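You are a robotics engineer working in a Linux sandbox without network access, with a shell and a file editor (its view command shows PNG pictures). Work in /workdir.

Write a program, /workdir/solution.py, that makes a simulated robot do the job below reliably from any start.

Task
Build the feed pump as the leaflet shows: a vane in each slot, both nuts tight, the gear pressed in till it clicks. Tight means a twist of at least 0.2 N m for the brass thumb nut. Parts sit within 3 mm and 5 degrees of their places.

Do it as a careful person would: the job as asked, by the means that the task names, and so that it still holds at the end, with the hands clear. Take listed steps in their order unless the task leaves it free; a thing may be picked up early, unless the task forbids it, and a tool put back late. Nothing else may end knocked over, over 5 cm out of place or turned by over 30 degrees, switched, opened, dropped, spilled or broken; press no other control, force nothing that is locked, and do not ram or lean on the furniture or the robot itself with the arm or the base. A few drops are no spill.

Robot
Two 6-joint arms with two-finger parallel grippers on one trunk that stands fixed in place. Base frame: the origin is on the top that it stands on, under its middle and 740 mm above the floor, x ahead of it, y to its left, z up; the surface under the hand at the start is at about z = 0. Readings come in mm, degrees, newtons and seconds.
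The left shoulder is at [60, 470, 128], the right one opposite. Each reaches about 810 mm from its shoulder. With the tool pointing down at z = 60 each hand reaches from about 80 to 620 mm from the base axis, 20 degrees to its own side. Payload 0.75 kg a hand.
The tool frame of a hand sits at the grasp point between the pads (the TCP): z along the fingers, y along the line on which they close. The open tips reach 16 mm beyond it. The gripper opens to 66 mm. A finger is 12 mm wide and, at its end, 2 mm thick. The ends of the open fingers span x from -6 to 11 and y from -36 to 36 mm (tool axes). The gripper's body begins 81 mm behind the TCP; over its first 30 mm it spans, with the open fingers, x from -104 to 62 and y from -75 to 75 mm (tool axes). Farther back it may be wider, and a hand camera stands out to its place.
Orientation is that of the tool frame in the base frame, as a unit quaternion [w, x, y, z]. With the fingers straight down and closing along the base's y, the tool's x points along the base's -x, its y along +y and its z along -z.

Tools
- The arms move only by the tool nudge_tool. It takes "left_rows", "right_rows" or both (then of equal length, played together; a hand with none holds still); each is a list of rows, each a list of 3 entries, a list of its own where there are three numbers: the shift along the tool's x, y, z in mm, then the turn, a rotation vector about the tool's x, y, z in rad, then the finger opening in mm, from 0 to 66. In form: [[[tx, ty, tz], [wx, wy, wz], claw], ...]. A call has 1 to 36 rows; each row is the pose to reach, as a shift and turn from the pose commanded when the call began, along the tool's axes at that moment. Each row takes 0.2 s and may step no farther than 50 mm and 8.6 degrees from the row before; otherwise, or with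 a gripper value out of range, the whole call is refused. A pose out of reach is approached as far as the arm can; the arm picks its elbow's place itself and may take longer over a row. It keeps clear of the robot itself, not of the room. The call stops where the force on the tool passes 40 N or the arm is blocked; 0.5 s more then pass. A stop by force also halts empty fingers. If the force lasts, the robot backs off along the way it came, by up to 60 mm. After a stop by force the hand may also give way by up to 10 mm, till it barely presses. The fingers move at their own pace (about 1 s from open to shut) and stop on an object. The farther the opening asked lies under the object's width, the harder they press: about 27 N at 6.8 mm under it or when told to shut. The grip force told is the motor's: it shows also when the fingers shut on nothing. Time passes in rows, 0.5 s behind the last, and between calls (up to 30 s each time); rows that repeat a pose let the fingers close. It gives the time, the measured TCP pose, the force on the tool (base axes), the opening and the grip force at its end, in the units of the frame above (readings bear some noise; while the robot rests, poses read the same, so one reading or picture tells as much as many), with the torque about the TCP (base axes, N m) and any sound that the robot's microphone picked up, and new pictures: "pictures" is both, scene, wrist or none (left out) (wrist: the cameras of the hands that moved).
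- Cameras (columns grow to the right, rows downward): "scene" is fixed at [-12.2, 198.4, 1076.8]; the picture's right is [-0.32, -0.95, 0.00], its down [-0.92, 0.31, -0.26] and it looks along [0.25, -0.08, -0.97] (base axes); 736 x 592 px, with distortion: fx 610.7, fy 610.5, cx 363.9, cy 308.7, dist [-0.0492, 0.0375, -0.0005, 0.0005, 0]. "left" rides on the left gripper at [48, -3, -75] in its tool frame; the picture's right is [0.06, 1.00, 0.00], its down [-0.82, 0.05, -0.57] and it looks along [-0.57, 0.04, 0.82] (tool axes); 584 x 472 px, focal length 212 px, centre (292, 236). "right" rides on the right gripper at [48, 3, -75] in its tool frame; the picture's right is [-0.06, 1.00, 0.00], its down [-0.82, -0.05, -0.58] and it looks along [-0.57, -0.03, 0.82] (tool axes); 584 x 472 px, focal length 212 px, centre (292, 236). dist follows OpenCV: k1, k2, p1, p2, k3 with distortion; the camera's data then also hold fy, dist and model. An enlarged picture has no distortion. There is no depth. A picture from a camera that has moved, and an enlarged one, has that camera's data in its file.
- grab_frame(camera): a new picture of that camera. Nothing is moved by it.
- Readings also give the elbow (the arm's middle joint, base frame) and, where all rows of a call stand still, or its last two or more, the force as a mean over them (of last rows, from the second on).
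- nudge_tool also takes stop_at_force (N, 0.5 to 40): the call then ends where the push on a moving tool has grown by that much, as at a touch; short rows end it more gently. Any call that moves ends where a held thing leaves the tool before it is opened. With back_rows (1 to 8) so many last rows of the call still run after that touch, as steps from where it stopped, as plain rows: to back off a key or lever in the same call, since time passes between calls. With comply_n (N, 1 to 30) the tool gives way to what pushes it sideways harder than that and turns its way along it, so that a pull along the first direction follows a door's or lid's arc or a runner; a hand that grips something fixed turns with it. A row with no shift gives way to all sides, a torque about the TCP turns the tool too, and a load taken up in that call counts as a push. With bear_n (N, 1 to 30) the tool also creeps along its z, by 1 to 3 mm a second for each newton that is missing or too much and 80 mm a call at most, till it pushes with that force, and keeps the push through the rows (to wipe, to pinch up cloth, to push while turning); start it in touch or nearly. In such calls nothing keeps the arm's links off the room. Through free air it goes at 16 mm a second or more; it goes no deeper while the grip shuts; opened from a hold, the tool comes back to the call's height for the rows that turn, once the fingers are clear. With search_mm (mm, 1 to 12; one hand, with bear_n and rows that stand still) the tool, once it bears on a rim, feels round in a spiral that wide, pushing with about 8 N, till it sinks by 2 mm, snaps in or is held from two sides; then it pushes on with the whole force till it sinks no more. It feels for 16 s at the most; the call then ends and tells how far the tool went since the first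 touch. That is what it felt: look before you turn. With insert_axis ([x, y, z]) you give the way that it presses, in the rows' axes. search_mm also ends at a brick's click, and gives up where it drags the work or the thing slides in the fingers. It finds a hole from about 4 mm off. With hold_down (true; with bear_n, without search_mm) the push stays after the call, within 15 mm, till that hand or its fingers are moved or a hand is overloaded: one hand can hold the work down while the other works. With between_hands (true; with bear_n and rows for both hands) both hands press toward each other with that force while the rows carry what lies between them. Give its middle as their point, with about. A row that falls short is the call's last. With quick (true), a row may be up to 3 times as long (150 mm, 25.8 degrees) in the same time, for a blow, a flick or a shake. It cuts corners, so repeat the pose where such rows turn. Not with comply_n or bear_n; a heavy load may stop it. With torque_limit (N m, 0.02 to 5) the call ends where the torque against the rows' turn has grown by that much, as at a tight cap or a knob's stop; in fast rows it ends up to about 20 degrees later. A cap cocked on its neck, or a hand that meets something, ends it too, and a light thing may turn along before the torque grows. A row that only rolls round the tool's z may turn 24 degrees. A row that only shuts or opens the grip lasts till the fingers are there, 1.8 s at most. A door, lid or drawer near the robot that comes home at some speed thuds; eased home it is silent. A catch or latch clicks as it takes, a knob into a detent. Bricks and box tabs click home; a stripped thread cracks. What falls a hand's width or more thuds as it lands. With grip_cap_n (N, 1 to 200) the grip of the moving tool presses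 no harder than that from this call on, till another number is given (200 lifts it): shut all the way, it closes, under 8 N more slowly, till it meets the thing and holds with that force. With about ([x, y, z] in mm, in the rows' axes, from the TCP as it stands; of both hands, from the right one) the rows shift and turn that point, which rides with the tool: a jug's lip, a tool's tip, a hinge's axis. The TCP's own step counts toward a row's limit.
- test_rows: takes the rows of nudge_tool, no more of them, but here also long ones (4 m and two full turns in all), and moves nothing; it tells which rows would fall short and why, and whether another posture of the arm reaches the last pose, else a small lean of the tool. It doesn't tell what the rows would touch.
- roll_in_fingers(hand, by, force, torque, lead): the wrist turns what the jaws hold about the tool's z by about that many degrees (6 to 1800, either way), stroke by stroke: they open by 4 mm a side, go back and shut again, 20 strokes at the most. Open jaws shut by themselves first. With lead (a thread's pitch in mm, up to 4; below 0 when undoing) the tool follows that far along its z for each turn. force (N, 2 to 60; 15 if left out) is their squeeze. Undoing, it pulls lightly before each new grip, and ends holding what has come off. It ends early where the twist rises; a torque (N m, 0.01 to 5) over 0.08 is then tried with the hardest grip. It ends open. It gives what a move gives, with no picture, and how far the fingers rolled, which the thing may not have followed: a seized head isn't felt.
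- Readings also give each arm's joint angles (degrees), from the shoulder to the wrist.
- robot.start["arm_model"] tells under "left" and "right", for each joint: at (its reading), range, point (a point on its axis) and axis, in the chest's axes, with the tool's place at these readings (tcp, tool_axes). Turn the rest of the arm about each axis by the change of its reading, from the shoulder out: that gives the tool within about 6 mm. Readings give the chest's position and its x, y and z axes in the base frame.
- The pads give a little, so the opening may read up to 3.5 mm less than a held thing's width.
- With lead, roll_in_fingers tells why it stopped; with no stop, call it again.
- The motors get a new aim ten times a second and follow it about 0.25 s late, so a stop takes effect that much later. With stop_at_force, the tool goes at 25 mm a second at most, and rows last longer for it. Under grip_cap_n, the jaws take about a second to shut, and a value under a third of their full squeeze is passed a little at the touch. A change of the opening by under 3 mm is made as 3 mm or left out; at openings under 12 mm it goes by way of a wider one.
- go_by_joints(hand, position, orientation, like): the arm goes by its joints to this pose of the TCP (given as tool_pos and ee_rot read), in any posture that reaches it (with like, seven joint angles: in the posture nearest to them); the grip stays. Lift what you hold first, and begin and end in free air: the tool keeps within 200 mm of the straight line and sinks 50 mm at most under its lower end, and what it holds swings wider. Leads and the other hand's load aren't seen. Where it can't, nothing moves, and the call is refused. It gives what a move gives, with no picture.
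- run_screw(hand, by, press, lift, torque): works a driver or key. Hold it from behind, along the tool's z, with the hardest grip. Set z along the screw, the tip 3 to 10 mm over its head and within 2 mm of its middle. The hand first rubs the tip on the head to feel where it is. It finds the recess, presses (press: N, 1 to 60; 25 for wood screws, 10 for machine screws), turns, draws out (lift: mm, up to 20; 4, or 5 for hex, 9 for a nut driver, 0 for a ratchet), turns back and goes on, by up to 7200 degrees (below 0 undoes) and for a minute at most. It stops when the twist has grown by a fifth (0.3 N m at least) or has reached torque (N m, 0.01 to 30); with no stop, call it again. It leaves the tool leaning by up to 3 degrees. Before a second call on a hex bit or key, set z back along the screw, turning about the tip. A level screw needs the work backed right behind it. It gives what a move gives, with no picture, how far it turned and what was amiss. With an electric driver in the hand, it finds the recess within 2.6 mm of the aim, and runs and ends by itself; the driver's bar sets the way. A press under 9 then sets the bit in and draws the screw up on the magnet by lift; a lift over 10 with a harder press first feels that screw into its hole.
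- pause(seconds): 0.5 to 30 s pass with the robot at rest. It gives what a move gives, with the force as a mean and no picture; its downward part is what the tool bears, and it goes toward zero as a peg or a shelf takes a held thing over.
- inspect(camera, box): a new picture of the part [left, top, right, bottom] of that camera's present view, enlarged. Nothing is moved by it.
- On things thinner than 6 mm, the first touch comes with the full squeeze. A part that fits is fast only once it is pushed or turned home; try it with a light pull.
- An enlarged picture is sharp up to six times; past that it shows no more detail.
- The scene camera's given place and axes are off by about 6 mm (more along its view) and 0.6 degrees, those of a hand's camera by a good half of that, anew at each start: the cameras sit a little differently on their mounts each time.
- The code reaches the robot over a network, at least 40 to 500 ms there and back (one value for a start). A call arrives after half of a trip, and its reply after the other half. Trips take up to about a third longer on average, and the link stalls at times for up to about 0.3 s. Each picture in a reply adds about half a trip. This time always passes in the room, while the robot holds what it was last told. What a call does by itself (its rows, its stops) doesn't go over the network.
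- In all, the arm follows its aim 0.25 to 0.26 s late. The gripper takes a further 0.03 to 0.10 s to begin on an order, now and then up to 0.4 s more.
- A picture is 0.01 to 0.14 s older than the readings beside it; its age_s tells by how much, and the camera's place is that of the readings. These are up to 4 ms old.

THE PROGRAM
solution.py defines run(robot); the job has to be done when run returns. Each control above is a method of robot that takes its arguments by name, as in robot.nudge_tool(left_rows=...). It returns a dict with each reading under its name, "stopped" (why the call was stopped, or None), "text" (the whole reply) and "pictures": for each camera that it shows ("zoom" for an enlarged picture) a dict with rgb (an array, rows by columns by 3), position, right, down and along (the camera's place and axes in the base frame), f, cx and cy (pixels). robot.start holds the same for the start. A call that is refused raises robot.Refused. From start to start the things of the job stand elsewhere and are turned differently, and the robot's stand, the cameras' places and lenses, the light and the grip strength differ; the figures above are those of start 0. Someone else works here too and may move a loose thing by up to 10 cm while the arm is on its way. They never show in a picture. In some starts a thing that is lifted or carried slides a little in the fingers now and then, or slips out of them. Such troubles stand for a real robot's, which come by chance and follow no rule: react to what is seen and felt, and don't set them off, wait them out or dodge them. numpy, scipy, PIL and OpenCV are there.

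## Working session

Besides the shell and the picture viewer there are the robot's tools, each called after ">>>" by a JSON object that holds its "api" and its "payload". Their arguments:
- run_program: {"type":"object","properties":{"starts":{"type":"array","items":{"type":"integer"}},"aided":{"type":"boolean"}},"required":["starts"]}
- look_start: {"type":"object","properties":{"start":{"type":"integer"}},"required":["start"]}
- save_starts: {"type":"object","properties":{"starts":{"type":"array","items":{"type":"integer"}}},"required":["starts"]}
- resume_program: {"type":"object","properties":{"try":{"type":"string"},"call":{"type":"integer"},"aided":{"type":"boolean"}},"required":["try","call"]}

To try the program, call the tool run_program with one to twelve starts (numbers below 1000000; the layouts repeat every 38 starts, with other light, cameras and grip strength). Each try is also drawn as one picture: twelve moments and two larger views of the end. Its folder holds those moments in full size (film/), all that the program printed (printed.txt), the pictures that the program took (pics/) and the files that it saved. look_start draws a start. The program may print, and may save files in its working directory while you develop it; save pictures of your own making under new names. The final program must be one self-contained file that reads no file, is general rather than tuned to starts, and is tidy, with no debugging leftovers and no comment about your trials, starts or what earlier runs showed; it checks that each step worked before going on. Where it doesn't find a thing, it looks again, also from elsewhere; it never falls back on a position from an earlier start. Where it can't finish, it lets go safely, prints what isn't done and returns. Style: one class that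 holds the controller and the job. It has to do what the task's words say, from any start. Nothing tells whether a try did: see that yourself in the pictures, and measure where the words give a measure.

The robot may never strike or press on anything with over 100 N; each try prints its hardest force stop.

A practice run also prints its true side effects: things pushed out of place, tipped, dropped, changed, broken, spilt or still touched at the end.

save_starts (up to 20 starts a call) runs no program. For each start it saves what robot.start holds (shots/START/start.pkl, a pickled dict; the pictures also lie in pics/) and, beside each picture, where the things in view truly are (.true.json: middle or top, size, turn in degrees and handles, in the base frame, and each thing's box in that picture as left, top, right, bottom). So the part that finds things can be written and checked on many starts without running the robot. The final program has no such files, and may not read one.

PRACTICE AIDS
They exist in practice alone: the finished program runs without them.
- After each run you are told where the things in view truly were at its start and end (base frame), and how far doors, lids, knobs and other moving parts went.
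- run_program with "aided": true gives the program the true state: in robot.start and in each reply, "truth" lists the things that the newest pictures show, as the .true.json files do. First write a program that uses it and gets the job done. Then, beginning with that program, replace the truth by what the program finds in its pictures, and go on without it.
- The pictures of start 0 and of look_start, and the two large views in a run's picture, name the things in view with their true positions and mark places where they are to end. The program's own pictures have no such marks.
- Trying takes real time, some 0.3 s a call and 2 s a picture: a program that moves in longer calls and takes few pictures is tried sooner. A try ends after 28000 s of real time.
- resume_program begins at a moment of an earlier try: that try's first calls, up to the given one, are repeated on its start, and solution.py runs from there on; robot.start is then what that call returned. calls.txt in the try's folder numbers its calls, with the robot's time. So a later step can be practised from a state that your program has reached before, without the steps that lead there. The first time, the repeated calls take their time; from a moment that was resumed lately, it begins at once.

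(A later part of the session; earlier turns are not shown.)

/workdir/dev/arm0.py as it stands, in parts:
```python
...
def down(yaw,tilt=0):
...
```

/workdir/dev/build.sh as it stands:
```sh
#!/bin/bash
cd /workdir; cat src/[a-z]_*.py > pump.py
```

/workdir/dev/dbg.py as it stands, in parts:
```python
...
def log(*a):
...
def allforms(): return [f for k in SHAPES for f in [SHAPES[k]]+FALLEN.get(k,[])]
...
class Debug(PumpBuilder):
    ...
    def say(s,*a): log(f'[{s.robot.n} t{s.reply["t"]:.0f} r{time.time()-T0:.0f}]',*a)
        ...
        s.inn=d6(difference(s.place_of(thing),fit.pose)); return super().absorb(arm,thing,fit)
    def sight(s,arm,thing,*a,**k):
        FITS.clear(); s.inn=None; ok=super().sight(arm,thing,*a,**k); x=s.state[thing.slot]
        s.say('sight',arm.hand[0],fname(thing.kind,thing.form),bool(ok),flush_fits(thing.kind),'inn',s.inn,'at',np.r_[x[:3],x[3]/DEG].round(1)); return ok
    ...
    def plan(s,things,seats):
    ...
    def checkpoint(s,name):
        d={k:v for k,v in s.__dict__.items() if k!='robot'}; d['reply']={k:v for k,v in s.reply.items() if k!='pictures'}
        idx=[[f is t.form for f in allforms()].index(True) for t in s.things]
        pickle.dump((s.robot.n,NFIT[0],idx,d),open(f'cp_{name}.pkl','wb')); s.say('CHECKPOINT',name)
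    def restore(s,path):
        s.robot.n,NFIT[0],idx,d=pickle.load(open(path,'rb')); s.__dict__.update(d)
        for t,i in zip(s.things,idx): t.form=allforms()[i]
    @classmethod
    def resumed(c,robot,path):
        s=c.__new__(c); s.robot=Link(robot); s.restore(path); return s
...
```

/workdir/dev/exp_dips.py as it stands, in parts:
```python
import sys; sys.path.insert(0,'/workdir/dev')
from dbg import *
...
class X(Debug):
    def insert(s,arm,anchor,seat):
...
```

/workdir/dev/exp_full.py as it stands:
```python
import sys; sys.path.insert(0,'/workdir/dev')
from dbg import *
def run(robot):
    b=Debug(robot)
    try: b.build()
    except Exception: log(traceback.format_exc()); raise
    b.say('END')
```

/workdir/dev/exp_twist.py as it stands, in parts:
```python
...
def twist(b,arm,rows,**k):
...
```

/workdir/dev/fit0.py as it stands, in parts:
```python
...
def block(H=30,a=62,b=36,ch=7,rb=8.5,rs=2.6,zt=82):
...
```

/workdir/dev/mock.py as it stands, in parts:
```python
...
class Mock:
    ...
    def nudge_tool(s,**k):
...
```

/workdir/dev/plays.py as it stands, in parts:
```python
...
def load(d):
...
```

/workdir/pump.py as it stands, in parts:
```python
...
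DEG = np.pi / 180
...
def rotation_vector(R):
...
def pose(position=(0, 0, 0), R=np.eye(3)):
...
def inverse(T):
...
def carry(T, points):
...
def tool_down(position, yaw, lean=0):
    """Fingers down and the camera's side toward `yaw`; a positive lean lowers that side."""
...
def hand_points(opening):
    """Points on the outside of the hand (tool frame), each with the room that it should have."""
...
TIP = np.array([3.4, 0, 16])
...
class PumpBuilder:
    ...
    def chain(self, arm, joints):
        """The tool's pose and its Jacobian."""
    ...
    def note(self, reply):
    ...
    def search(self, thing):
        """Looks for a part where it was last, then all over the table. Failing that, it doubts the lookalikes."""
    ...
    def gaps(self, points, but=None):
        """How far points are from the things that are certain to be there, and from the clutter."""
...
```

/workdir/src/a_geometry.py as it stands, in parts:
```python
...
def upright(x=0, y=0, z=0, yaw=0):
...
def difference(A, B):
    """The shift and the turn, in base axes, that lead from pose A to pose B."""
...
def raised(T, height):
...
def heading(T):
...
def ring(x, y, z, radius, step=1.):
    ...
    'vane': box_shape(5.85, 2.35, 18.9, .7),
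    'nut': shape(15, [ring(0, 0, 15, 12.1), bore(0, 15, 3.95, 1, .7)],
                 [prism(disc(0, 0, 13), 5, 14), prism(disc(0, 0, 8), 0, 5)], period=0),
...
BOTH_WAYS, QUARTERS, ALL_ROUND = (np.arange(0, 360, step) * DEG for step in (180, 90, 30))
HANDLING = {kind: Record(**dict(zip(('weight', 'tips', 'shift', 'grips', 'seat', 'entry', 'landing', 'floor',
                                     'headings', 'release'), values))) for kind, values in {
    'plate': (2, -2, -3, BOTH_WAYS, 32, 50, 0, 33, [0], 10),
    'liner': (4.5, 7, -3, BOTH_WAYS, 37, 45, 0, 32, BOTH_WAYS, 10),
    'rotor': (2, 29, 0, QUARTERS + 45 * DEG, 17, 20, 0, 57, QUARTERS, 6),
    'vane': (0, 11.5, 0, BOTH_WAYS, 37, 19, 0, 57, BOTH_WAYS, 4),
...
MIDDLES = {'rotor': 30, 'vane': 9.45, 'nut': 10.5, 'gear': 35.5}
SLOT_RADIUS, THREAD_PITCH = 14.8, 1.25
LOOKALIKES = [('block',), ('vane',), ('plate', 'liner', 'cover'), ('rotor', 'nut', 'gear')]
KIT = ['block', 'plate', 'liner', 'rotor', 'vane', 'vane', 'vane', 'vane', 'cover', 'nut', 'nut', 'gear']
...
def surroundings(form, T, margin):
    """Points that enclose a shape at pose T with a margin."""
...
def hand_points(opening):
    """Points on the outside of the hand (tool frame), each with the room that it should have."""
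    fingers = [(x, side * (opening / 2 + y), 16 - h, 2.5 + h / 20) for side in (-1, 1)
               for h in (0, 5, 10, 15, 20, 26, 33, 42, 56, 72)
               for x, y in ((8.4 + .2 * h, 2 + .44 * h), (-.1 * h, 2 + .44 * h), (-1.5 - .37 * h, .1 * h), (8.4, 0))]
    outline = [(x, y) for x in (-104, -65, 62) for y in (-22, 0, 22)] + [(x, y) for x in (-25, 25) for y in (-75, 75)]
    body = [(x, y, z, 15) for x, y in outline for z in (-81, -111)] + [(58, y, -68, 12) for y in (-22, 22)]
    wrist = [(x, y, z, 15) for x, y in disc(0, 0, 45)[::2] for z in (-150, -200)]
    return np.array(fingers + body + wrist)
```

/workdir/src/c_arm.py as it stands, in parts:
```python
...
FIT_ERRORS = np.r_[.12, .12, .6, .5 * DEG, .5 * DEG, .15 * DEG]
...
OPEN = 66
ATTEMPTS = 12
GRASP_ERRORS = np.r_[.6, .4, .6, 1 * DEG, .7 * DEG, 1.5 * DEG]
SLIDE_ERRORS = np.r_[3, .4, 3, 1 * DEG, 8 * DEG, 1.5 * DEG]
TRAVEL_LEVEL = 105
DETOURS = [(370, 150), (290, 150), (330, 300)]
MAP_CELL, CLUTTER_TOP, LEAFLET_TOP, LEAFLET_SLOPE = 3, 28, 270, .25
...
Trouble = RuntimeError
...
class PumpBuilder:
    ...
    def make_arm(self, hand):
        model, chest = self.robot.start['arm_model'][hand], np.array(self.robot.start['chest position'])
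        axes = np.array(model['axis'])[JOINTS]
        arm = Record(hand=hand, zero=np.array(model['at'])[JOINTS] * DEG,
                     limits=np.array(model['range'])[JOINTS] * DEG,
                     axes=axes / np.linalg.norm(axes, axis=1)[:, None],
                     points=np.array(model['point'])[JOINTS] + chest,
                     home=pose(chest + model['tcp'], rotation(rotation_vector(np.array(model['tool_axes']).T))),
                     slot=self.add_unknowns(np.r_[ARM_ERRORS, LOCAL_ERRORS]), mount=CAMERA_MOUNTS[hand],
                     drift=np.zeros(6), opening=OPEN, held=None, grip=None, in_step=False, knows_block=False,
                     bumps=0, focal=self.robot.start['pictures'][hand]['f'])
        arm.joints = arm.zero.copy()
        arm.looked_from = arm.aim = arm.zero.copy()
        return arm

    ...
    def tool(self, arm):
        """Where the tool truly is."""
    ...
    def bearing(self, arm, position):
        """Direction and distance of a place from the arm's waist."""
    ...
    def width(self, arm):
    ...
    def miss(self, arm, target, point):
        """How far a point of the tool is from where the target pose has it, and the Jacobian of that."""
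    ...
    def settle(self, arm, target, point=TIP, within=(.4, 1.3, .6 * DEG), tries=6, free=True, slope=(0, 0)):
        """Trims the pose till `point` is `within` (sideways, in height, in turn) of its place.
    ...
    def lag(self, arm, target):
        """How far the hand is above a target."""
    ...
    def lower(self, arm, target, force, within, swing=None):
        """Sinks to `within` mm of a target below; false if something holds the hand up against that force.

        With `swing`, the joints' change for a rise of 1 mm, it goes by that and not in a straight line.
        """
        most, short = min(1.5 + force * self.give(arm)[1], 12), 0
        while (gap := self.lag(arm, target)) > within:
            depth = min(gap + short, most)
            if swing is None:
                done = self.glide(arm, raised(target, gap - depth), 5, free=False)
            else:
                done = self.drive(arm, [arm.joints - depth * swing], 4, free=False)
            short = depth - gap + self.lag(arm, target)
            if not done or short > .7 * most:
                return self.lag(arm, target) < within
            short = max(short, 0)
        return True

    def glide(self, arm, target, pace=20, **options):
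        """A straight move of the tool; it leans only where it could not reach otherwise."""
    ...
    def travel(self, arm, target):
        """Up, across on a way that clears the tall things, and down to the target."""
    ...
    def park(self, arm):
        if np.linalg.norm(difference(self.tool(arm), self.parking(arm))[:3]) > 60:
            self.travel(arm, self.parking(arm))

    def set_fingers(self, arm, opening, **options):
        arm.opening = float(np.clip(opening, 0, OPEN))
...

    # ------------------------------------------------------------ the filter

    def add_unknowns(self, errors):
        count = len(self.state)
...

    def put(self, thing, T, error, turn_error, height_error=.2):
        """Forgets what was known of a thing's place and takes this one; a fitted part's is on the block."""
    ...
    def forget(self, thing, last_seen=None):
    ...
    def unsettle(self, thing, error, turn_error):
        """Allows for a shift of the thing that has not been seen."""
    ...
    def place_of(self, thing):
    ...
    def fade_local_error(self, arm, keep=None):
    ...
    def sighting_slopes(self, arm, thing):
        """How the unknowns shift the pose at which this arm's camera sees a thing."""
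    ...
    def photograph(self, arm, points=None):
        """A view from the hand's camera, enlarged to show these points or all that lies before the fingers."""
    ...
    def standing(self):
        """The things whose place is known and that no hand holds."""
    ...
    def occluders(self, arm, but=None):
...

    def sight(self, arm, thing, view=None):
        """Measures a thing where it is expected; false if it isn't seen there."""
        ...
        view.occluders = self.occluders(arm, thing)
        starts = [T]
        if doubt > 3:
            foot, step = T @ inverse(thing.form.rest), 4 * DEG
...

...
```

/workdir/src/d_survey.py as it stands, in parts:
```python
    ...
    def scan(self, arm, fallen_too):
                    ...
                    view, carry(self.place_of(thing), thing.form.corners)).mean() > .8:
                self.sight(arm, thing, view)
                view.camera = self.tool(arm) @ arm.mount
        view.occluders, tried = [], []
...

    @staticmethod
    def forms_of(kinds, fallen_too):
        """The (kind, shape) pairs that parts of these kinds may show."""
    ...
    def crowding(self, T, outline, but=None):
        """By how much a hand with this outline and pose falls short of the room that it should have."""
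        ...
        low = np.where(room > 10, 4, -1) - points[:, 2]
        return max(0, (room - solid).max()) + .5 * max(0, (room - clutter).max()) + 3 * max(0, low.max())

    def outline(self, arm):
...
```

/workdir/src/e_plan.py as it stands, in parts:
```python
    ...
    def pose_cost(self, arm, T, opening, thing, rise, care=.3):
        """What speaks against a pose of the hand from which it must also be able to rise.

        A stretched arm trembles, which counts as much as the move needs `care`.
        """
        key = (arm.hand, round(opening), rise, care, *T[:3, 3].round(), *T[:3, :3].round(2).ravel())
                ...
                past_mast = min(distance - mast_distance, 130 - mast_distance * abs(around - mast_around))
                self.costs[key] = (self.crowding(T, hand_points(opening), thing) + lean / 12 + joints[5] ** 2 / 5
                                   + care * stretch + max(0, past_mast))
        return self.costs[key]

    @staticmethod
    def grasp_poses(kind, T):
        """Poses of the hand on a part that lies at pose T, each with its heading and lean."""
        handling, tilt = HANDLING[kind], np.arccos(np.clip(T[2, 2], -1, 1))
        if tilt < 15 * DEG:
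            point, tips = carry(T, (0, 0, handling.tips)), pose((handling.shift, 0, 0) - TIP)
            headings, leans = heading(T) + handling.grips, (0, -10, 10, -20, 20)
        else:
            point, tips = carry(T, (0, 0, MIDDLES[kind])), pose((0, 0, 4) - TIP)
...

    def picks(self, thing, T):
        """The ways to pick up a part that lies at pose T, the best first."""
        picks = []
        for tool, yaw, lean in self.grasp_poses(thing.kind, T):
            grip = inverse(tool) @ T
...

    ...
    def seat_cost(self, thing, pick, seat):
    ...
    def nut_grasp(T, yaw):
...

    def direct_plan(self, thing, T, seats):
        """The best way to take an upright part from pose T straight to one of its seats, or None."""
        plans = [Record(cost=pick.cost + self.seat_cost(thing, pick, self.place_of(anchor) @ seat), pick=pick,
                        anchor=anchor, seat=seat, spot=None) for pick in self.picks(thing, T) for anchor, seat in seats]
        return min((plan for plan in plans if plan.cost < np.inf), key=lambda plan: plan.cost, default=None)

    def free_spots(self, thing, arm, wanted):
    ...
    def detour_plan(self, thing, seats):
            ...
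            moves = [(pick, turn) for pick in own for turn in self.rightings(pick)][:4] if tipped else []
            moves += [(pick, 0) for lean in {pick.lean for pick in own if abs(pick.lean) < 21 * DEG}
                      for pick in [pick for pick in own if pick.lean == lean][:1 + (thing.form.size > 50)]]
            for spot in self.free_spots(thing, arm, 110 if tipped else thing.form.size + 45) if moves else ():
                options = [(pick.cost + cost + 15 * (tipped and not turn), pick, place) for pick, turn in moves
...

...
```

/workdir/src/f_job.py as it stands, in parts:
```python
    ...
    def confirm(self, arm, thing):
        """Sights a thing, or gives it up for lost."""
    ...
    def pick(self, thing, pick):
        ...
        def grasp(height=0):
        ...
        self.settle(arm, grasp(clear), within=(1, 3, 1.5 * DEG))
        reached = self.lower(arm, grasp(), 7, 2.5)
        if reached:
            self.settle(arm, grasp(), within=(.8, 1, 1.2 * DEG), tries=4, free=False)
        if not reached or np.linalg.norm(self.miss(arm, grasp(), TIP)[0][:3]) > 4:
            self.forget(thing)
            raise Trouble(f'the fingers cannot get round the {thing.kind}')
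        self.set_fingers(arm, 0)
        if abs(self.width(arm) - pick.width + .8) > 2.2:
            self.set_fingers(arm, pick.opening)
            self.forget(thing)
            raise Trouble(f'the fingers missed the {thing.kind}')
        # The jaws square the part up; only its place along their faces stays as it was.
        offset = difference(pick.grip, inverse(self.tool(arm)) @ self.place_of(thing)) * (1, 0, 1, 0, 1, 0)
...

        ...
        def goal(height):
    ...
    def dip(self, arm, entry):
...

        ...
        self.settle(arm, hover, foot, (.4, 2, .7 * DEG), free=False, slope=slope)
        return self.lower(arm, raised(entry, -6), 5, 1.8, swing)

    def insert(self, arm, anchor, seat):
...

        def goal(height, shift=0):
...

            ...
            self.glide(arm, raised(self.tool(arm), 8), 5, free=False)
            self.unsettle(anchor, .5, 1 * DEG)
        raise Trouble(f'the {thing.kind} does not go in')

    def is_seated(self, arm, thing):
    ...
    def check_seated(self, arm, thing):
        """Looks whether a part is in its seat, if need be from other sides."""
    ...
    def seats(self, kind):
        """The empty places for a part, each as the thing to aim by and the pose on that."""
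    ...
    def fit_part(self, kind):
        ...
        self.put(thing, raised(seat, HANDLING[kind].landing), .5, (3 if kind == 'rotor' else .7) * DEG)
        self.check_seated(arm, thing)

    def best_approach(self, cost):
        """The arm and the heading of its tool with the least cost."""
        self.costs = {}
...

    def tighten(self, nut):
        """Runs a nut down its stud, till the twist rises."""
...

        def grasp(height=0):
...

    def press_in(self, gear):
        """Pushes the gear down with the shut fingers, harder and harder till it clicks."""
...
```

```bash
cd /workdir && cat > dev/exp_mast.py <<'E'
import sys; sys.path.insert(0,'/workdir/dev')
from dbg import *
def run(robot):
    b=Debug(robot); b.note(b.reply); arm=b.arms[0]
    T0=b.chain(arm,arm.joints)[0]
    first=True
    for z in (11.5,):
      for az in (48,):
        u=np.array([np.cos(az*DEG),np.sin(az*DEG),0])
        for rel,lean in ((180,0),(0,0),(90,0),(-90,0),(135,0),(180,-20),(180,-38),(0,20),(0,38),(135,-30)):
            rs=np.arange(200,55,-5); poses=[tool_down(u*200+(0,0,150),(az+rel)*DEG,lean*DEG)@pose(-TIP)]+[tool_down(u*r+(0,0,z),(az+rel)*DEG,lean*DEG)@pose(-TIP) for r in rs]
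            rows=[[(inverse(T0)@T)[:3,3].tolist(),rotation_vector((inverse(T0)@T)[:3,:3]).tolist(),21.] for T in poses]
            try: r=b.robot.test_rows(left_rows=rows); txt=r['text'].split('\n')[0:3]
            except b.robot.Refused as e: txt=repr(e)
            if first: log({k:v for k,v in r.items() if k!='pictures'}); first=False
            b.room=None; b.things=[]
            log(az,rel,lean,txt,[round(float(b.gaps(carry(T,hand_points(21)[:,:3]))[0].min())) for T in poses[1:]])
E
cp dev/exp_mast.py solution.py
```

```text
(no output)
```

>>> {"api": "run_program", "payload": {"starts": [77]}}

```text
start 77: the program ran to its end; ended at 2 s after 10 calls; force stops 0; side effects: none; picture: runs/035_start77/film.png
truly, at the start (base frame, mm): feed pump block middle [300.0, 100.0, 41.0], turned -90.0 degrees; bronze wear plate middle [393.0, 257.0, 15.0], turned -91.0 degrees; pump liner middle [248.0, 299.0, 10.0], turned -87.0 degrees; pump rotor middle [437.0, 132.0, 20.0], turned 56.0 degrees; pump vane middle [434.0, -129.0, 10.0], turned -114.0 degrees; pump vane middle [163.0, -78.0, 10.0], turned -10.0 degrees; pump vane middle [215.0, 9.0, 10.0], turned 50.0 degrees; pump cover middle [139.0, 159.0, 5.0], turned 141.0 degrees; brass thumb nut middle [408.0, 3.0, 8.0], turned -41.0 degrees; brass thumb nut middle [233.0, -48.0, 8.0], turned -77.0 degrees; drive gear middle [381.0, 64.0, 21.0], turned -170.0 degrees; shaft rack middle [370.0, -100.0, 13.0], turned -90.0 degrees; vane rack middle [290.0, -100.0, 6.0], turned -90.0 degrees; plate rest middle [393.0, 257.0, 6.0], turned -91.0 degrees; leaflet middle [597.0, 129.0, 133.0], turned -86.0 degrees
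truly, at the end (base frame, mm): feed pump block middle [300.0, 100.0, 41.0], turned -90.0 degrees; bronze wear plate middle [393.0, 257.0, 15.0], turned -91.0 degrees; pump liner middle [248.0, 299.0, 10.0], turned -87.0 degrees; pump rotor middle [437.0, 132.0, 20.0], turned 56.0 degrees; pump vane middle [434.0, -129.0, 10.0], turned -114.0 degrees; pump vane middle [163.0, -78.0, 10.0], turned -10.0 degrees; pump vane middle [215.0, 9.0, 10.0], turned 50.0 degrees; pump cover middle [139.0, 159.0, 5.0], turned 141.0 degrees; brass thumb nut middle [408.0, 3.0, 8.0], turned -41.0 degrees; brass thumb nut middle [233.0, -48.0, 8.0], turned -77.0 degrees; drive gear middle [381.0, 64.0, 21.0], turned -170.0 degrees; shaft rack middle [370.0, -100.0, 13.0], turned -90.0 degrees; vane rack middle [290.0, -100.0, 6.0], turned -90.0 degrees; plate rest middle [393.0, 257.0, 6.0], turned -91.0 degrees; leaflet middle [597.0, 129.0, 133.0], turned -86.0 degrees
```

```bash
cd /workdir && cut -c1-900 runs/035_start77/log.txt
```

```text
{'stopped': None, 'text': "left hand would fall short: row 28, 29, 30 (row 28: the arm would meet the robot's body; short by 5.0 mm and 0.0 degrees; no clear posture reaches the last pose from here; it does with the tool turned by [-15.0, -1.0, 0.0] degrees about the base axes)", 'left hand would fall short': "row 28, 29, 30 (row 28: the arm would meet the robot's body; short by 5.0 mm and 0.0 degrees; no clear posture reaches the last pose from here; it does with the tool turned by [-15.0, -1.0, 0.0] degrees about the base axes)"}
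48 180 0 ["left hand would fall short: row 28, 29, 30 (row 28: the arm would meet the robot's body; short by 5.0 mm and 0.0 degrees; no clear posture reaches the last pose from here; it does with the tool turned by [-15.0, -1.0, 0.0] degrees about the base axes)"] [93, 88, 83, 78, 73, 68, 63, 58, 53, 48, 43, 38, 33, 28, 23, 18, 13, 8, 3, -2, -7, -10, -10, -10, -14, -18, -21, -22, -22]
48 0 0 ["left hand would fall short: row 18, 19, 20, 21, 22, 23, 24, 25, 26, 27, 28, 29, 30 (row 18: the arm would meet the robot's body; short by 6.0 mm and 0.0 degrees; no clear posture reaches the last pose from here; it does with the tool turned by [10.0, 11.0, 0.0] degrees about the base axes)"] [45, 40, 35, 30, 25, 20, 15, 10, 5, 0, -5, -10, -10, -10, -10, -10, -10, -12, -17, -18, -13, -10, -10, -10, -10, -13, -18, -17, -14]
48 90 0 ["left hand would fall short: row 23, 24, 25, 26, 27, 28, 29, 30 (row 23: the arm would meet the robot's body; short by 8.0 mm and 0.0 degrees; no clear posture reaches the last pose from here)"] [79, 74, 69, 64, 59, 54, 49, 45, 40, 35, 30, 25, 20, 16, 11, 6, 2, -3, -7, -10, -10, -10, -10, -10, -11, -15, -20, -25, -29]
48 -90 0 ['left hand would fall short: row 1, 2, 3, 4, 5, 6, 7, 8, 9, 10, 11, 12, 13, 14, 15, 16, 17, 18, 19, 20, 21, 22, 23, 24, 25, 26, 27, 28, 29, 30 (row 1: joint 6 at its end (1 is at the shoulder); short by 47.0 mm and 32.0 degrees; no clear posture reaches the last pose from here)'] [79, 74, 69, 64, 59, 54, 49, 45, 40, 35, 30, 25, 20, 16, 11, 6, 2, -3, -7, -10, -10, -10, -10, -10, -11, -15, -20, -25, -29]
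48 135 0 ["left hand would fall short: row 26, 27, 28, 29, 30 (row 26: the arm would meet the robot's body; short by 8.0 mm and 0.0 degrees; no clear posture reaches the last pose from here)"] [89, 84, 79, 75, 70, 65, 60, 56, 51, 47, 42, 37, 33, 29, 24, 20, 16, 12, 8, 5, 1, -2, -6, -10, -13, -17, -20, -23, -25]
48 180 -20 ['every row is in reach'] [130, 125, 120, 115, 110, 105, 100, 95, 90, 85, 80, 75, 70, 65, 60, 55, 50, 45, 40, 35, 30, 25, 20, 15, 10, 5, 4, 0, -5]
48 180 -38 ['every row is in reach'] [139, 141, 138, 133, 128, 123, 118, 113, 108, 103, 98, 93, 88, 83, 78, 74, 69, 64, 59, 54, 49, 44, 39, 34, 29, 24, 19, 14, 9]
48 0 20 ["left hand would fall short: row 29, 30 (row 29: the arm would meet the robot's body; short by 4.0 mm and 0.0 degrees; no clear posture reaches the last pose from here; it does with the tool turned by [9.0, 10.0, -5.0] degrees about the base axes)"] [84, 79, 74, 69, 64, 59, 54, 49, 44, 39, 34, 29, 24, 21, 21, 21, 21, 21, 21, 17, 12, 7, 2, -3, -8, -13, -18, -17, -17]
48 0 38 ['every row is in reach'] [127, 122, 117, 112, 107, 102, 97, 92, 87, 82, 77, 72, 67, 62, 57, 52, 47, 42, 37, 36, 36, 36, 36, 34, 29, 24, 19, 14, 9]
48 135 -30 ["left hand would fall short: row 28, 29, 30 (row 28: the arm would meet the robot's body; short by 4.0 mm and 0.0 degrees; no clear posture reaches the last pose from here)"] [133, 128, 123, 118, 113, 108, 103, 98, 93, 88, 83, 78, 73, 68, 63, 58, 53, 48, 43, 39, 34, 29, 24, 19, 14, 9, 4, -1, -6]
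```

```bash
cd /workdir && python - <<'E'
import sys; sys.path.insert(0,'dev'); from edit import sub
sub('src/a_geometry.py',[("ring(0, 0, 15, 12.1)","ring(0, 0, 15, 12.25)"),
("SLOT_RADIUS, THREAD_PITCH = 14.8, 1.25\n","SLOT_RADIUS = 14.8\n")])
sub('src/c_arm.py',[
("ATTEMPTS = 12\n","ATTEMPTS = 12\nSTROKE = 180 * DEG\n"),
("bumps=0, focal","bumps=0, failures=[], focal"),
("""            short = depth - gap + self.lag(arm, target)
            if not done or short > .7 * most:
                return self.lag(arm, target) < within
            short = max(short, 0)
""","""            sunk = gap - self.lag(arm, target)
            short = max(depth - sunk, 0)
            if not done or short > .7 * most and sunk < .15:
                return gap - sunk < within
"""),
("""    # ------------------------------------------------------------ the filter
""",'''    def twist(self, arm, opening, angle):
        """Sets the fingers, then rolls the hand clockwise; gives the twist in N m that it bears at the end."""
        turns = [*np.linspace(0, angle, int(abs(angle) / (23 * DEG)) + 2), angle, angle, angle]
        rows = [[[0, 0, 0], [0, 0, float(turn)], opening] for turn in turns]
        self.note(self.robot.nudge_tool(**{arm.hand + '_rows': rows}))
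        arm.aim, arm.opening = arm.aim - np.eye(6)[5] * angle * np.sign(arm.axes[5, 2]), opening
        if self.reply['stopped']:
            arm.aim = arm.joints
            raise Trouble(self.reply['stopped'])
        return self.reply[arm.hand + '_wrist_torque'][2]

    # ------------------------------------------------------------ the filter
'''),
(("    def sight(self, arm, thing, view=None):","        starts = [T]\n"),'''    def doubts(self, arm, thing):
        """The spread of the pose at which a thing will be seen, and how far aside it may be."""
        slopes = self.sighting_slopes(arm, thing)
        spread = slopes @ self.spread @ slopes.T + np.diag(FIT_ERRORS ** 2)
        return spread, 3.5 * np.sqrt(max(spread[0, 0], spread[1, 1]))

    def sight(self, arm, thing):
        """Looks at a thing where it is expected; false if it isn't there. Its top plate also tells of the block."""
        self.fade_local_error(arm)
        view = self.photograph(arm, surroundings(thing.form, self.place_of(thing), 4 + self.doubts(arm, thing)[1]))
        plates = [part for part in self.things if part.base is thing and part.fast and part.form.size > 50]
        return any([self.measure(arm, part, view) for part in plates[-1:] + [thing]])

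    def measure(self, arm, thing, view):
        """Fits a thing to a view from where the arm is now, and learns from that."""
        (spread, doubt), T = self.doubts(arm, thing), self.place_of(thing)
        view.camera, view.occluders = self.tool(arm) @ arm.mount, self.occluders(arm, thing)
'''),
])
sub('src/d_survey.py',[
("                self.sight(arm, thing, view)\n","                self.measure(arm, thing, view)\n"),
("""        return max(0, (room - solid).max()) + .5 * max(0, (room - clutter).max()) + 3 * max(0, low.max())
""","""        lacks = [(room - solid, 1), (-solid, 8), (room - clutter, .5), (-4 - clutter, 3), (low, 3)]
        return sum(weight * max(0, lack.max()) for lack, weight in lacks)
""")])
sub('src/e_plan.py',[
("""        A stretched arm trembles, which counts as much as the move needs `care`.
""","""        A stretched arm trembles, which counts as much as the move needs `care`; so do failures in a like pose.
"""),
("""                self.costs[key] = (self.crowding(T, hand_points(opening), thing) + lean / 12 + joints[5] ** 2 / 5
                                   + care * stretch + max(0, past_mast))
""","""                failures = sum((np.abs(difference(T, failed)) < LIKE_POSE).all() for failed in arm.failures)
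                self.costs[key] = (self.crowding(T, hand_points(opening), thing) + lean / 12 + joints[5] ** 2 / 5
                                   + care * stretch + max(0, past_mast) + 5 * failures ** 2)
"""),
('''    def grasp_poses(kind, T):
        """Poses of the hand on a part that lies at pose T, each with its heading and lean."""
''','''    def grasp_poses(kind, T, for_seat):
        """Poses of the hand on a part that lies at pose T, each with its heading and lean."""
'''),
("""            headings, leans = heading(T) + handling.grips, (0, -10, 10, -20, 20)
""","""            headings = heading(T) + (QUARTERS if kind == 'vane' and not for_seat else handling.grips)
            leans = (0, -10, 10, -20, 20, -35, 35)[:5 if for_seat else None]
"""),
('''    def picks(self, thing, T):
        """The ways to pick up a part that lies at pose T, the best first."""
''','''    def picks(self, thing, T, for_seat=False):
        """The ways to pick up a part that lies at pose T, the best first; fewer will do to seat it."""
'''),
("self.grasp_poses(thing.kind, T):","self.grasp_poses(thing.kind, T, for_seat):"),
(("    @staticmethod\n    def nut_grasp(T, yaw):","    def direct_plan("),'''    def nut_grasp(self, nut, yaw):
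        """The hand round a nut on its stud, low enough to follow it all the way down."""
        point = carry(self.place_of(self.block), (*self.state[nut.slot[:2]], HANDLING['nut'].seat + 6))
        return tool_down(point, yaw) @ pose((0, 0, -TIP[2]))

    def turning_cost(self, arm, nut, yaw):
        return max(self.pose_cost(arm, self.nut_grasp(nut, yaw - turn), 36, nut, 25, .5)
                   for turn in np.linspace(0, STROKE, 13))

'''),
("""        plans = [Record(cost=pick.cost + self.seat_cost(thing, pick, self.place_of(anchor) @ seat), pick=pick,
                        anchor=anchor, seat=seat, spot=None) for pick in self.picks(thing, T) for anchor, seat in seats]
""","""        plans = [Record(cost=pick.cost + self.seat_cost(thing, pick, self.place_of(anchor) @ seat), pick=pick,
                        anchor=anchor, seat=seat, spot=None)
                 for pick in self.picks(thing, T, True) for anchor, seat in seats]
"""),
("""            moves += [(pick, 0) for lean in {pick.lean for pick in own if abs(pick.lean) < 21 * DEG}
                      for pick in [pick for pick in own if pick.lean == lean][:1 + (thing.form.size > 50)]]
""","""            moves += [(pick, 0) for pick in own[:4 if thing.form.size < 50 else 10]]
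"""),
])
sub('src/c_arm.py',[("TRAVEL_LEVEL = 105\n","LIKE_POSE = np.r_[12, 12, 12, np.full(3, 7 * DEG)]\nTRAVEL_LEVEL = 105\n")])
sub('src/f_job.py',[
("""        reached = self.lower(arm, grasp(), 7, 2.5)
        if reached:
            self.settle(arm, grasp(), within=(.8, 1, 1.2 * DEG), tries=4, free=False)
        if not reached or np.linalg.norm(self.miss(arm, grasp(), TIP)[0][:3]) > 4:
            self.forget(thing)
            raise Trouble(f'the fingers cannot get round the {thing.kind}')
        self.set_fingers(arm, 0)
        if abs(self.width(arm) - pick.width + .8) > 2.2:
            self.set_fingers(arm, pick.opening)
            self.forget(thing)
            raise Trouble(f'the fingers missed the {thing.kind}')
""","""        if self.lag(arm, grasp(clear)) < 5 and self.lower(arm, grasp(), 7, 2.5):
            self.settle(arm, grasp(), within=(.8, 1, 1.2 * DEG), tries=4, free=False)
        if np.linalg.norm(self.miss(arm, grasp(), TIP)[0][:3]) < 3.5:
            self.set_fingers(arm, 0)
        if abs(self.width(arm) - pick.width + .8) > 2.2:
            arm.failures.append(grasp())
            self.forget(thing)
            self.set_fingers(arm, pick.opening)
            raise Trouble(f'the fingers did not get hold of the {thing.kind}')
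"""),
("raised(entry, -6), 5, 1.8, swing)","raised(entry, -6), 7, 1.8, swing)"),
("""            self.unsettle(anchor, .5, 1 * DEG)
        raise""","""            self.unsettle(anchor, .5, 1 * DEG)
        arm.failures.append(goal(low))
        raise"""),
("""        self.check_seated(arm, thing)

    def best_approach""","""        self.check_seated(arm, thing)
        thing.fast = kind not in ('nut', 'gear')

    def best_approach"""),
(("    def tighten(self, nut):","    def press_in("),'''    def wring(self, arm):
        """Turns on in small steps with the hardest grip, and comes back; gives the greatest twist."""
        twists = [self.twist(arm, 0, 0)]
        while len(twists) < 10 and twists[-1] < .32:
            twists.append(self.twist(arm, 0, 4 * DEG))
        self.twist(arm, 36, -4 * DEG * (len(twists) - 1))
        return max(twists)

    def run_down(self, arm, grasp):
        """Turns a nut stroke by stroke, with a grip that slips once it is home, then wrings it; true if tight."""
        best = 0
        for stroke in range(17):
            self.settle(arm, grasp, (0, 0, TIP[2]), (.8, 1.5, 1.5 * DEG), 4, False)
            resists = self.twist(arm, 22.5, STROKE) > .09
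            if self.width(arm) < 23.7:
                raise Trouble('the fingers lost the nut')
            self.twist(arm, 36, -STROKE)
            if resists or stroke > 12:
                self.settle(arm, grasp, (0, 0, TIP[2]), (.8, 1.5, 1.5 * DEG), 4, False)
                best = max(best, self.wring(arm))
                if best > .27:
                    break
        return best > .23

    def tighten(self, nut):
        arm, yaw = self.best_approach(lambda arm, yaw: self.turning_cost(arm, nut, yaw))
        self.travel(arm, raised(self.nut_grasp(nut, yaw), 38))
        self.confirm(arm, self.block)
        self.sight(arm, nut)
        grasp, arm.opening, tight = self.nut_grasp(nut, yaw), 38, False
        self.glide(arm, raised(grasp, 22), 8)
        self.settle(arm, raised(grasp, 22), within=(1, 3, 1 * DEG))
        try:
            tight = self.lower(arm, grasp, 7, 2.5) and self.run_down(arm, grasp)
        finally:
            height, doubt = (0, .2) if tight else (HANDLING['nut'].landing / 2, 3)
            self.put(nut, upright(*self.state[nut.slot[:2]], HANDLING['nut'].seat + height), .5, DEG, doubt)
            self.unsettle(self.block, 1, 1 * DEG)
            self.set_fingers(arm, 38)
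            arm.failures += [grasp] * (not tight)
        self.check_seated(arm, nut)
        nut.fast = tight

'''),
])
sub('dev/dbg.py',[
("""    def sight(s,arm,thing,*a,**k):
        FITS.clear(); s.inn=None; ok=super().sight(arm,thing,*a,**k)""","""    def twist(s,arm,opening,angle):
        r=super().twist(arm,opening,angle)
        if angle>=0: s.say('   twist',opening,round(angle/DEG),r,'w',s.width(arm),'g',s.reply[arm.hand+'_grasp_force'])
        return r
    def dip(s,arm,entry):
        r=super().dip(arm,entry); T=s.tool(arm); d=carry(T,arm.grip[:3,3])-carry(entry,arm.grip[:3,3]); u=np.array([T[0,0],T[1,0]]); u/=np.linalg.norm(u)
        s.say('DIP',arm.held.kind,bool(r),np.array([d[:2]@u,d[0]*u[1]-d[1]*u[0],d[2]]),'r',round(s.bearing(arm,T[:3,3])[1]),arm.hand[0],'out',round(float(np.cos(s.bearing(arm,T[:3,3])[0]-heading(T))),2)); return r
    def measure(s,arm,thing,*a,**k):
        FITS.clear(); s.inn=None; ok=super().measure(arm,thing,*a,**k)"""),
("        for t,i in zip(s.things,idx): t.form=allforms()[i]\n","        for t,i in zip(s.things,idx): t.form=allforms()[i]\n        for a in s.arms: a.__dict__.setdefault('failures',[])\n"),
])
E
bash dev/build.sh; cat dev/t_plan.py; cat > /tmp/t1.py <<'E'
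import sys; sys.path.insert(0,'/workdir/dev')
import os; os.chdir('/tmp')
from dbg import *
class R: start=pickle.load(open('/workdir/shots/1/start.pkl','rb')); Refused=KeyError
for cp in ('032_start77/cp_08','032_start78/cp_09'):
    b=Debug.resumed(R,f'/workdir/runs/{cp}.pkl')
    loose=[t for t in b.standing() if t.kind=='vane' and t.base is None]
    for p in b.picks(loose[0],b.place_of(loose[0]))[:8]: print(p.arm.hand,round(p.cost,1),round(p.lean/DEG),round(p.width),p.opening)
    b.plan(loose,b.seats('vane'))
print(open('/tmp/log.txt').read())
E
python /tmp/t1.py
```

```text
"""plans the whole job on the true layouts"""
import sys,json,glob; sys.path.insert(0,'/workdir/dev'); from dbg import *
from multiprocessing import Pool
def setup(n):
    st=pickle.load(open(f'/workdir/shots/{n}/start.pkl','rb')); b=PumpBuilder(Record(start=st)); tr={}
    for f in glob.glob(f'/workdir/shots/{n}/pics/*.true.json'):
        for t in json.load(open(f))['things']: tr[t['name'],tuple(t['centre'])]=t
    clutter=np.zeros(MAP.shape[:2],bool); tall=MAP[...,0]>700
    for t in tr.values():
        T=upright(*t['centre'][:2],0,t['yaw']*DEG)
        if t['name'] in KIND:
            th=[x for x in b.missing() if x.kind==KIND[t['name']]][0]; th.found=True
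            if t['tilt']>10: th.form=FALLEN['vane'][1]; T=T@upright(yaw=np.pi/2)
            b.put(th,raised(T,t['foot_top_z'][0])@th.form.rest,1,1)
        else:
            m=(np.abs(carry(inverse(T),MAP)[...,:2])<np.array(t['size'][:2])/2).all(-1); clutter|=m
            if t['name']=='leaflet': tall|=m
    b.room=Record(clutter=distance_map(clutter|tall),tall=distance_map(tall)); return b
def one(n):
    b=setup(n); out=[]; t0=time.time()
    for kind in KIT[1:]:
        s=''
        for k in range(5):
            loose=[t for t in b.standing() if t.kind==kind and t.base is None]
            if not loose: s='-'; break
            try: p,t=b.plan(loose,b.seats(kind))
            except Trouble: s+='FAIL'; break
            s+=f'{p.pick.arm.hand[0]}{p.pick.cost:.0f}'+(f'/{p.pick.lean/DEG:.0f}°' if p.pick.lean else '')
            if p.spot is None:
                s+=f'+{p.cost-p.pick.cost:.0f}'; t.base=b.block; b.put(t,inverse(b.place_of(b.block))@b.place_of(p.anchor)@p.seat,1,1); break
            t.moves+=1; s+=f'>({p.spot[0,3]:.0f},{p.spot[1,3]:.0f})'
            if abs(p.spot[2,2])>.9: t.form=SHAPES[kind]; b.put(t,upright(*p.spot[:2,3],0,heading(p.spot)),1,1)
            else: b.put(t,upright(*p.spot[:2,3],0,np.arctan2(p.spot[1,2],p.spot[0,2]))@t.form.rest,1,1)
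        out.append(kind[0].upper()+':'+s)
    return f'{n} {time.time()-t0:.0f}s '+' '.join(out)
if __name__=='__main__':
    cv2.setNumThreads(1)
    for r in Pool(2).imap(one,[int(a) for a in sys.argv[1:]] or range(38)): print(r,flush=True)
left 3.4 35 12 27.7
left 3.4 -35 12 27.7
left 23.6 20 5 20.700000000000003
left 26.5 -20 5 12.7
left 28.2 10 12 27.7
left 28.3 0 5 12.7
left 29.2 10 5 12.700000000000001
left 30.4 0 5 12.700000000000001
right 3.8 0 12 27.699999999999996
right 5.5 0 12 19.700000000000006
right 10.8 -14 12 27.699999999999996
right 11.9 14 12 19.700000000000006
right 12.7 -14 12 19.700000000000006
right 14.9 14 12 19.699999999999996
right 22.8 28 12 19.700000000000006
right 25.8 28 12 19.699999999999996
[273 t426 r3] PLAN vane left cost 7.9 pick 3.4 lean 35 open 28 from [40. 53. -0.] ('spot', array([186.,  28.,   0.]), np.float64(1.0)) 2.5s
[304 t544 r9] PLAN vane~1 right cost 47.4 pick 3.8 lean 0 open 28 from [ 290. -221.    2.] ('spot', array([167., -24.,   2.]), np.float64(0.0)) 6.5s
```

```bash
cd /workdir && python - <<'E'
import sys; sys.path.insert(0,'dev'); from edit import sub
sub('src/a_geometry.py',[("""    outline = [(x, y) for x in (-104, -65, 62) for y in (-22, 0, 22)] + [(x, y) for x in (-25, 25) for y in (-75, 75)]
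""","""    outline = [(x, y) for x in (-104, -65, 62) for y in (-22, 0, 22)]
    outline += [(x, y) for x in (-35, 0, 35) for y in (-75, -48, 48, 75)]
""")])
E
bash dev/build.sh; time python dev/t_plan.py
```

```text
0 8s P:l0+0 L:l0+0 R:r0>(222,52)l0+1 V:l0+1 V:l0+1 V:l1+1 V:l5/-20°+3 C:l0+1 N:l0+0 N:l2/20°+2 G:l2/20°+2
1 12s P:l0+0 L:l0+0 R:l0+1 V:l0+1 V:l2/10°+2 V:r0>(198,16)l0+1 V:l3/35°>(426,136)l0+1 C:l1+0 N:l0+0 N:l1/10°+1 G:l0+0
2 38s P:l0+0 L:l1/10°+1 R:l0+1 V:r2/-20°+4 V:r0>(186,4)l0+1 V:r0>(186,4)l0+1 V:r7>(83,-132)r3/-41°>(138,4)l1/10°+2 C:l0+0 N:l1/10°+1 N:r1>(162,16)l0+0 G:r0>(162,16)l0+0
3 16s P:l0+0 L:l0+0 R:l0+1 V:l0+1 V:l0+1 V:r0>(174,28)l0+1 V:l1/-10°>(378,124)l1+1 C:l0+1 N:l0+0 N:l3/35°>(378,124)l0+0 G:l1/10°+1
4 11s P:l1+0 L:l0+0 R:l0+1 V:l0+1 V:l2/20°+3 V:l3/20°+3 V:l3/35°>(414,172)l0+1 C:l1+0 N:l0+0 N:l0+0 G:r0>(210,16)l0+0
5 18s P:l1+0 L:l0+0 R:l0+1 V:l0+1 V:l1/-10°+2 V:r0>(174,-20)l0+1 V:r4/-38°>(138,-68)l1+1 C:l0+0 N:l0+0 N:l2/-20°+2 G:l0+0
6 13s P:l1+0 L:l2+0 R:r0>(198,16)l0+1 V:l0+1 V:l1/10°+2 V:l2+1 V:r1/-10°>(234,-8)l0+1 C:l0+1 N:l0+0 N:r0>(234,-8)l0+0 G:l1/10°+1
7 6s P:l1+0 L:l0+0 R:r0+2 V:r0+1 V:r0+2 V:l3/-10°+2 V:r2/20°+3 C:l1+0 N:l0+0 N:r1/10°+1 G:r1/10°+1
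8 6s P:l2/20°+2 L:l1/-10°+2 R:r0+1 V:r0+1 V:r0+1 V:r0+1 V:r0+1 C:l2/20°+2 N:r0+0 N:l1/10°+1 G:r0+0
9 5s P:l0+0 L:l0+0 R:l10/20°+3 V:l0+1 V:l0+1 V:l0+1 V:l2/20°+3 C:l1+0 N:l0+0 N:l2/-20°+2 G:l1/10°+1
10 6s P:l2/10°+1 L:l1/10°+1 R:r0+1 V:r0+1 V:r0+1 V:r0+1 V:r2/-10°+2 C:l2/10°+1 N:r0+0 N:r2/20°+2 G:l1/10°+1
11 6s P:l0+0 L:l0+0 R:r2/20°+3 V:r1/10°+2 V:l2/20°+3 V:r2/20°+3 V:r2/-20°+4 C:l0+2 N:l0+0 N:r2/-20°+2 G:r2/20°+2
12 5s P:l0+0 L:l0+0 R:r1/10°+2 V:l0+1 V:l0+1 V:l1+1 V:r2/10°+2 C:l1+0 N:l0+0 N:r0+0 G:r1/10°+1
13 12s P:l0+1 L:l0+0 R:r1/-10°>(126,28)l0+1 V:l2/20°+3 V:l3/-20°+3 V:l5/20°+3 V:r0>(150,28)l0+1 C:l1+0 N:l0+0 N:l6/20°+2 G:r1/10°>(162,28)l0+0
14 9s P:l1/-10°+2 L:l0+0 R:l0+1 V:l0+1 V:l0+1 V:l0+1 V:r0>(150,28)l0+1 C:l0+0 N:l0+0 N:l2/20°+2 G:l0+0
15 15s P:l0+1 L:l0+0 R:r1/10°>(174,16)l0+1 V:l0+1 V:l0+1 V:l0+1 V:l2/10°+2 C:l2/20°+3 N:l0+0 N:r0>(210,16)l0+0 G:r0>(210,16)l0+0
16 10s P:l0+0 L:l0+0 R:l3+1 V:l0+1 V:l0+1 V:l0+1 V:l7/20°+3 C:l1+0 N:l5/20°+2 N:l6/35°>(138,208)l0+0 G:l0+0
17 6s P:l1+0 L:l0+0 R:l0+1 V:l0+1 V:l0+1 V:r0+1 V:l0+1 C:l0+0 N:l0+0 N:r2/-20°+2 G:l0+0
18 8s P:l0+1 L:l0+0 R:r1/10°+2 V:l0+1 V:r1/10°+2 V:l1/10°+2 V:r5/-20°+9 C:l0+0 N:r0+0 N:l1/10°+1 G:r1/10°+1
19 4s P:l1+0 L:l0+0 R:l0+1 V:l0+1 V:l2/10°+2 V:r2/20°+3 V:- C:l0+0 N:r1/10°+1 N:r2/20°+2 G:r2/20°+2
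20 5s P:l1+0 L:l0+0 R:r1/10°+2 V:r1/10°+2 V:l1/10°+2 V:r2/20°+3 V:l2/20°+3 C:l0+0 N:l1+0 N:r1/10°+1 G:r1/10°+2
21 10s P:l0+1 L:l0+0 R:l0+1 V:l0+1 V:l4/20°+3 V:r0>(162,28)l0+1 V:l2/-20°>(378,340)l0+1 C:l0+1 N:l0+0 N:l0+0 G:l1+0
22 17s P:l1+0 L:l0+0 R:l0+1 V:l0+1 V:l0+1 V:l6/-20°+3 V:r0>(198,16)l0+1 C:r1>(150,28)l0+0 N:l0+0 N:r0>(246,4)l0+0 G:r0>(246,4)l0+0
23 7s P:l0+0 L:l0+0 R:r0>(186,16)l0+1 V:l1+1 V:l2/20°+3 V:l6/-20°+3 V:l11+1 C:l1+1 N:l0+0 N:l2/20°+2 G:l0+0
24 11s P:l1+0 L:l0+0 R:r0>(174,-68)l1/10°+2 V:l0+1 V:l0+1 V:l1+1 V:r0>(246,16)l0+1 C:l1+0 N:l0+0 N:r2/20°>(210,16)l0+0 G:l3/-20°+2
25 15s P:l0+1 L:l0+0 R:l0+1 V:l0+1 V:l2+1 V:l8+1 V:r0>(162,28)l0+1 C:l1+1 N:r0>(162,28)l0+0 N:r0>(162,28)l0+0 G:l4/20°+2
26 16s P:l0+1 L:l0+0 R:l0+1 V:l0+1 V:l2/20°+3 V:r0>(138,28)l0+1 V:r0>(138,28)l0+1 C:l0+0 N:l0+0 N:r2/20°+5 G:r0>(138,28)l0+0
27 5s P:l0+0 L:l0+0 R:r0+1 V:r0+1 V:r0+1 V:- V:- C:l1+0 N:l0+0 N:l2/-10°+1 G:l0+0
28 13s P:l1+0 L:l0+0 R:l2/20°+3 V:l0+1 V:l0+1 V:l3/20°>(234,28)l0+1 V:r3/35°>(234,4)l0+1 C:l0+0 N:l2/-20°+2 N:l8/20°+2 G:l0+0
29 9s P:l0+0 L:l3/20°+2 R:l0+1 V:l0+1 V:l0+1 V:l5+1 V:l7/-20°+3 C:l0+0 N:l2/20°+2 N:r0>(246,4)l0+0 G:r0>(246,4)l0+0
30 5s P:l0+0 L:l0+0 R:l1+1 V:l0+1 V:l0+1 V:l0+1 V:r3/-20°+8 C:l0+0 N:l0+0 N:r1/10°+1 G:l2/20°+2
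31 10s P:l0+1 L:l0+0 R:r0>(186,-44)l0+1 V:l0+1 V:l1/10°+2 V:l6/-20°+3 V:r0>(186,16)l0+1 C:l0+1 N:r0>(186,16)l0+0 N:r0>(186,16)l0+0 G:l1/10°+1
32 12s P:l0+0 L:l0+0 R:l0+1 V:l0+1 V:l0+1 V:l0+1 V:l1/10°+2 C:l0+0 N:l0+0 N:r0>(138,28)l0+0 G:r0>(150,28)l0+0
33 5s P:l0+1 L:l0+1 R:r0+1 V:r0+1 V:r0+1 V:r0+1 V:r0+1 C:l1/-10°+2 N:l0+0 N:r0+0 G:l1/10°+1
34 17s P:l1+0 L:l0+0 R:l0+1 V:l0+1 V:l0+1 V:l4/20°>(366,256)l0+1 V:r3/35°>(222,4)l0+1 C:l0+0 N:l0+0 N:r0>(210,16)l0+0 G:l0+0
35 21s P:l0+1 L:l0+0 R:r0>(186,-44)l0+1 V:l0+1 V:l0+1 V:r0>(210,16)l0+1 V:l2/-10°>(198,220)l0+1 C:l0+0 N:l0+0 N:r1/-10°>(210,16)l0+0 G:r0>(210,16)l0+0
36 10s P:l0+0 L:l0+0 R:r0>(222,4)l0+1 V:l0+1 V:l0+1 V:l0+1 V:r0>(210,16)l0+1 C:l5/20°+2 N:l0+0 N:l1/10°+1 G:l0+0
37 10s P:l0+0 L:l0+0 R:l0+1 V:l1/10°+2 V:l2/20°+3 V:r0>(186,4)l0+1 V:r0>(186,4)l0+1 C:l0+1 N:l0+0 N:l1/10°+1 G:r2/20°+7
real	3m29.951s
user	6m41.868s
sys	0m0.367s
```

```bash
cd /workdir && cp dev/exp_full.py solution.py && cat > dev/summ.py <<'E'
import sys,glob,re,os
for d in sorted(sum((glob.glob(f'/workdir/runs/{a}*') for a in sys.argv[1:]),[])):
    p=open(d+'/printed.txt').read().strip().split('\n') if os.path.exists(d+'/printed.txt') else []
    if not os.path.exists(d+'/log.txt'): print(os.path.basename(d),p); continue
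    L=open(d+'/log.txt').read().split('\n')
    res=next((l.split('RESULT')[1] for l in L if 'RESULT' in l),'')
    dips=''.join((l.split('DIP ')[1][0] if 'True' in l else l.split('DIP ')[1][0].upper()) for l in L if 'DIP' in l)
    tw=[];
    for l in L:
        if 'STEP tighten' in l: tw.append([0,0,0])
        m=re.search(r'twist (\S+) (\d+) (\S+) w \S+ g (\S+)',l)
        if m and tw:
            if m[1]=='0': tw[-1][1]=max(tw[-1][1],float(m[3])); tw[-1][2]=float(m[4])
            else: tw[-1][0]+=1
    print(os.path.basename(d),res.strip(),'|',dips,tw,'relays',sum('spot' in l for l in L if 'PLAN' in l),'nosight',sum(' False #' in l for l in L),L[-2][:28],p[-1:][0][:90] if p else '')
    for l in L:
        if re.search('TROUBLE|STOP|thud|crack|Error',l): print('     ',re.sub(r'\s+',' ',l)[:150])
E
```

```text
(no output)
```

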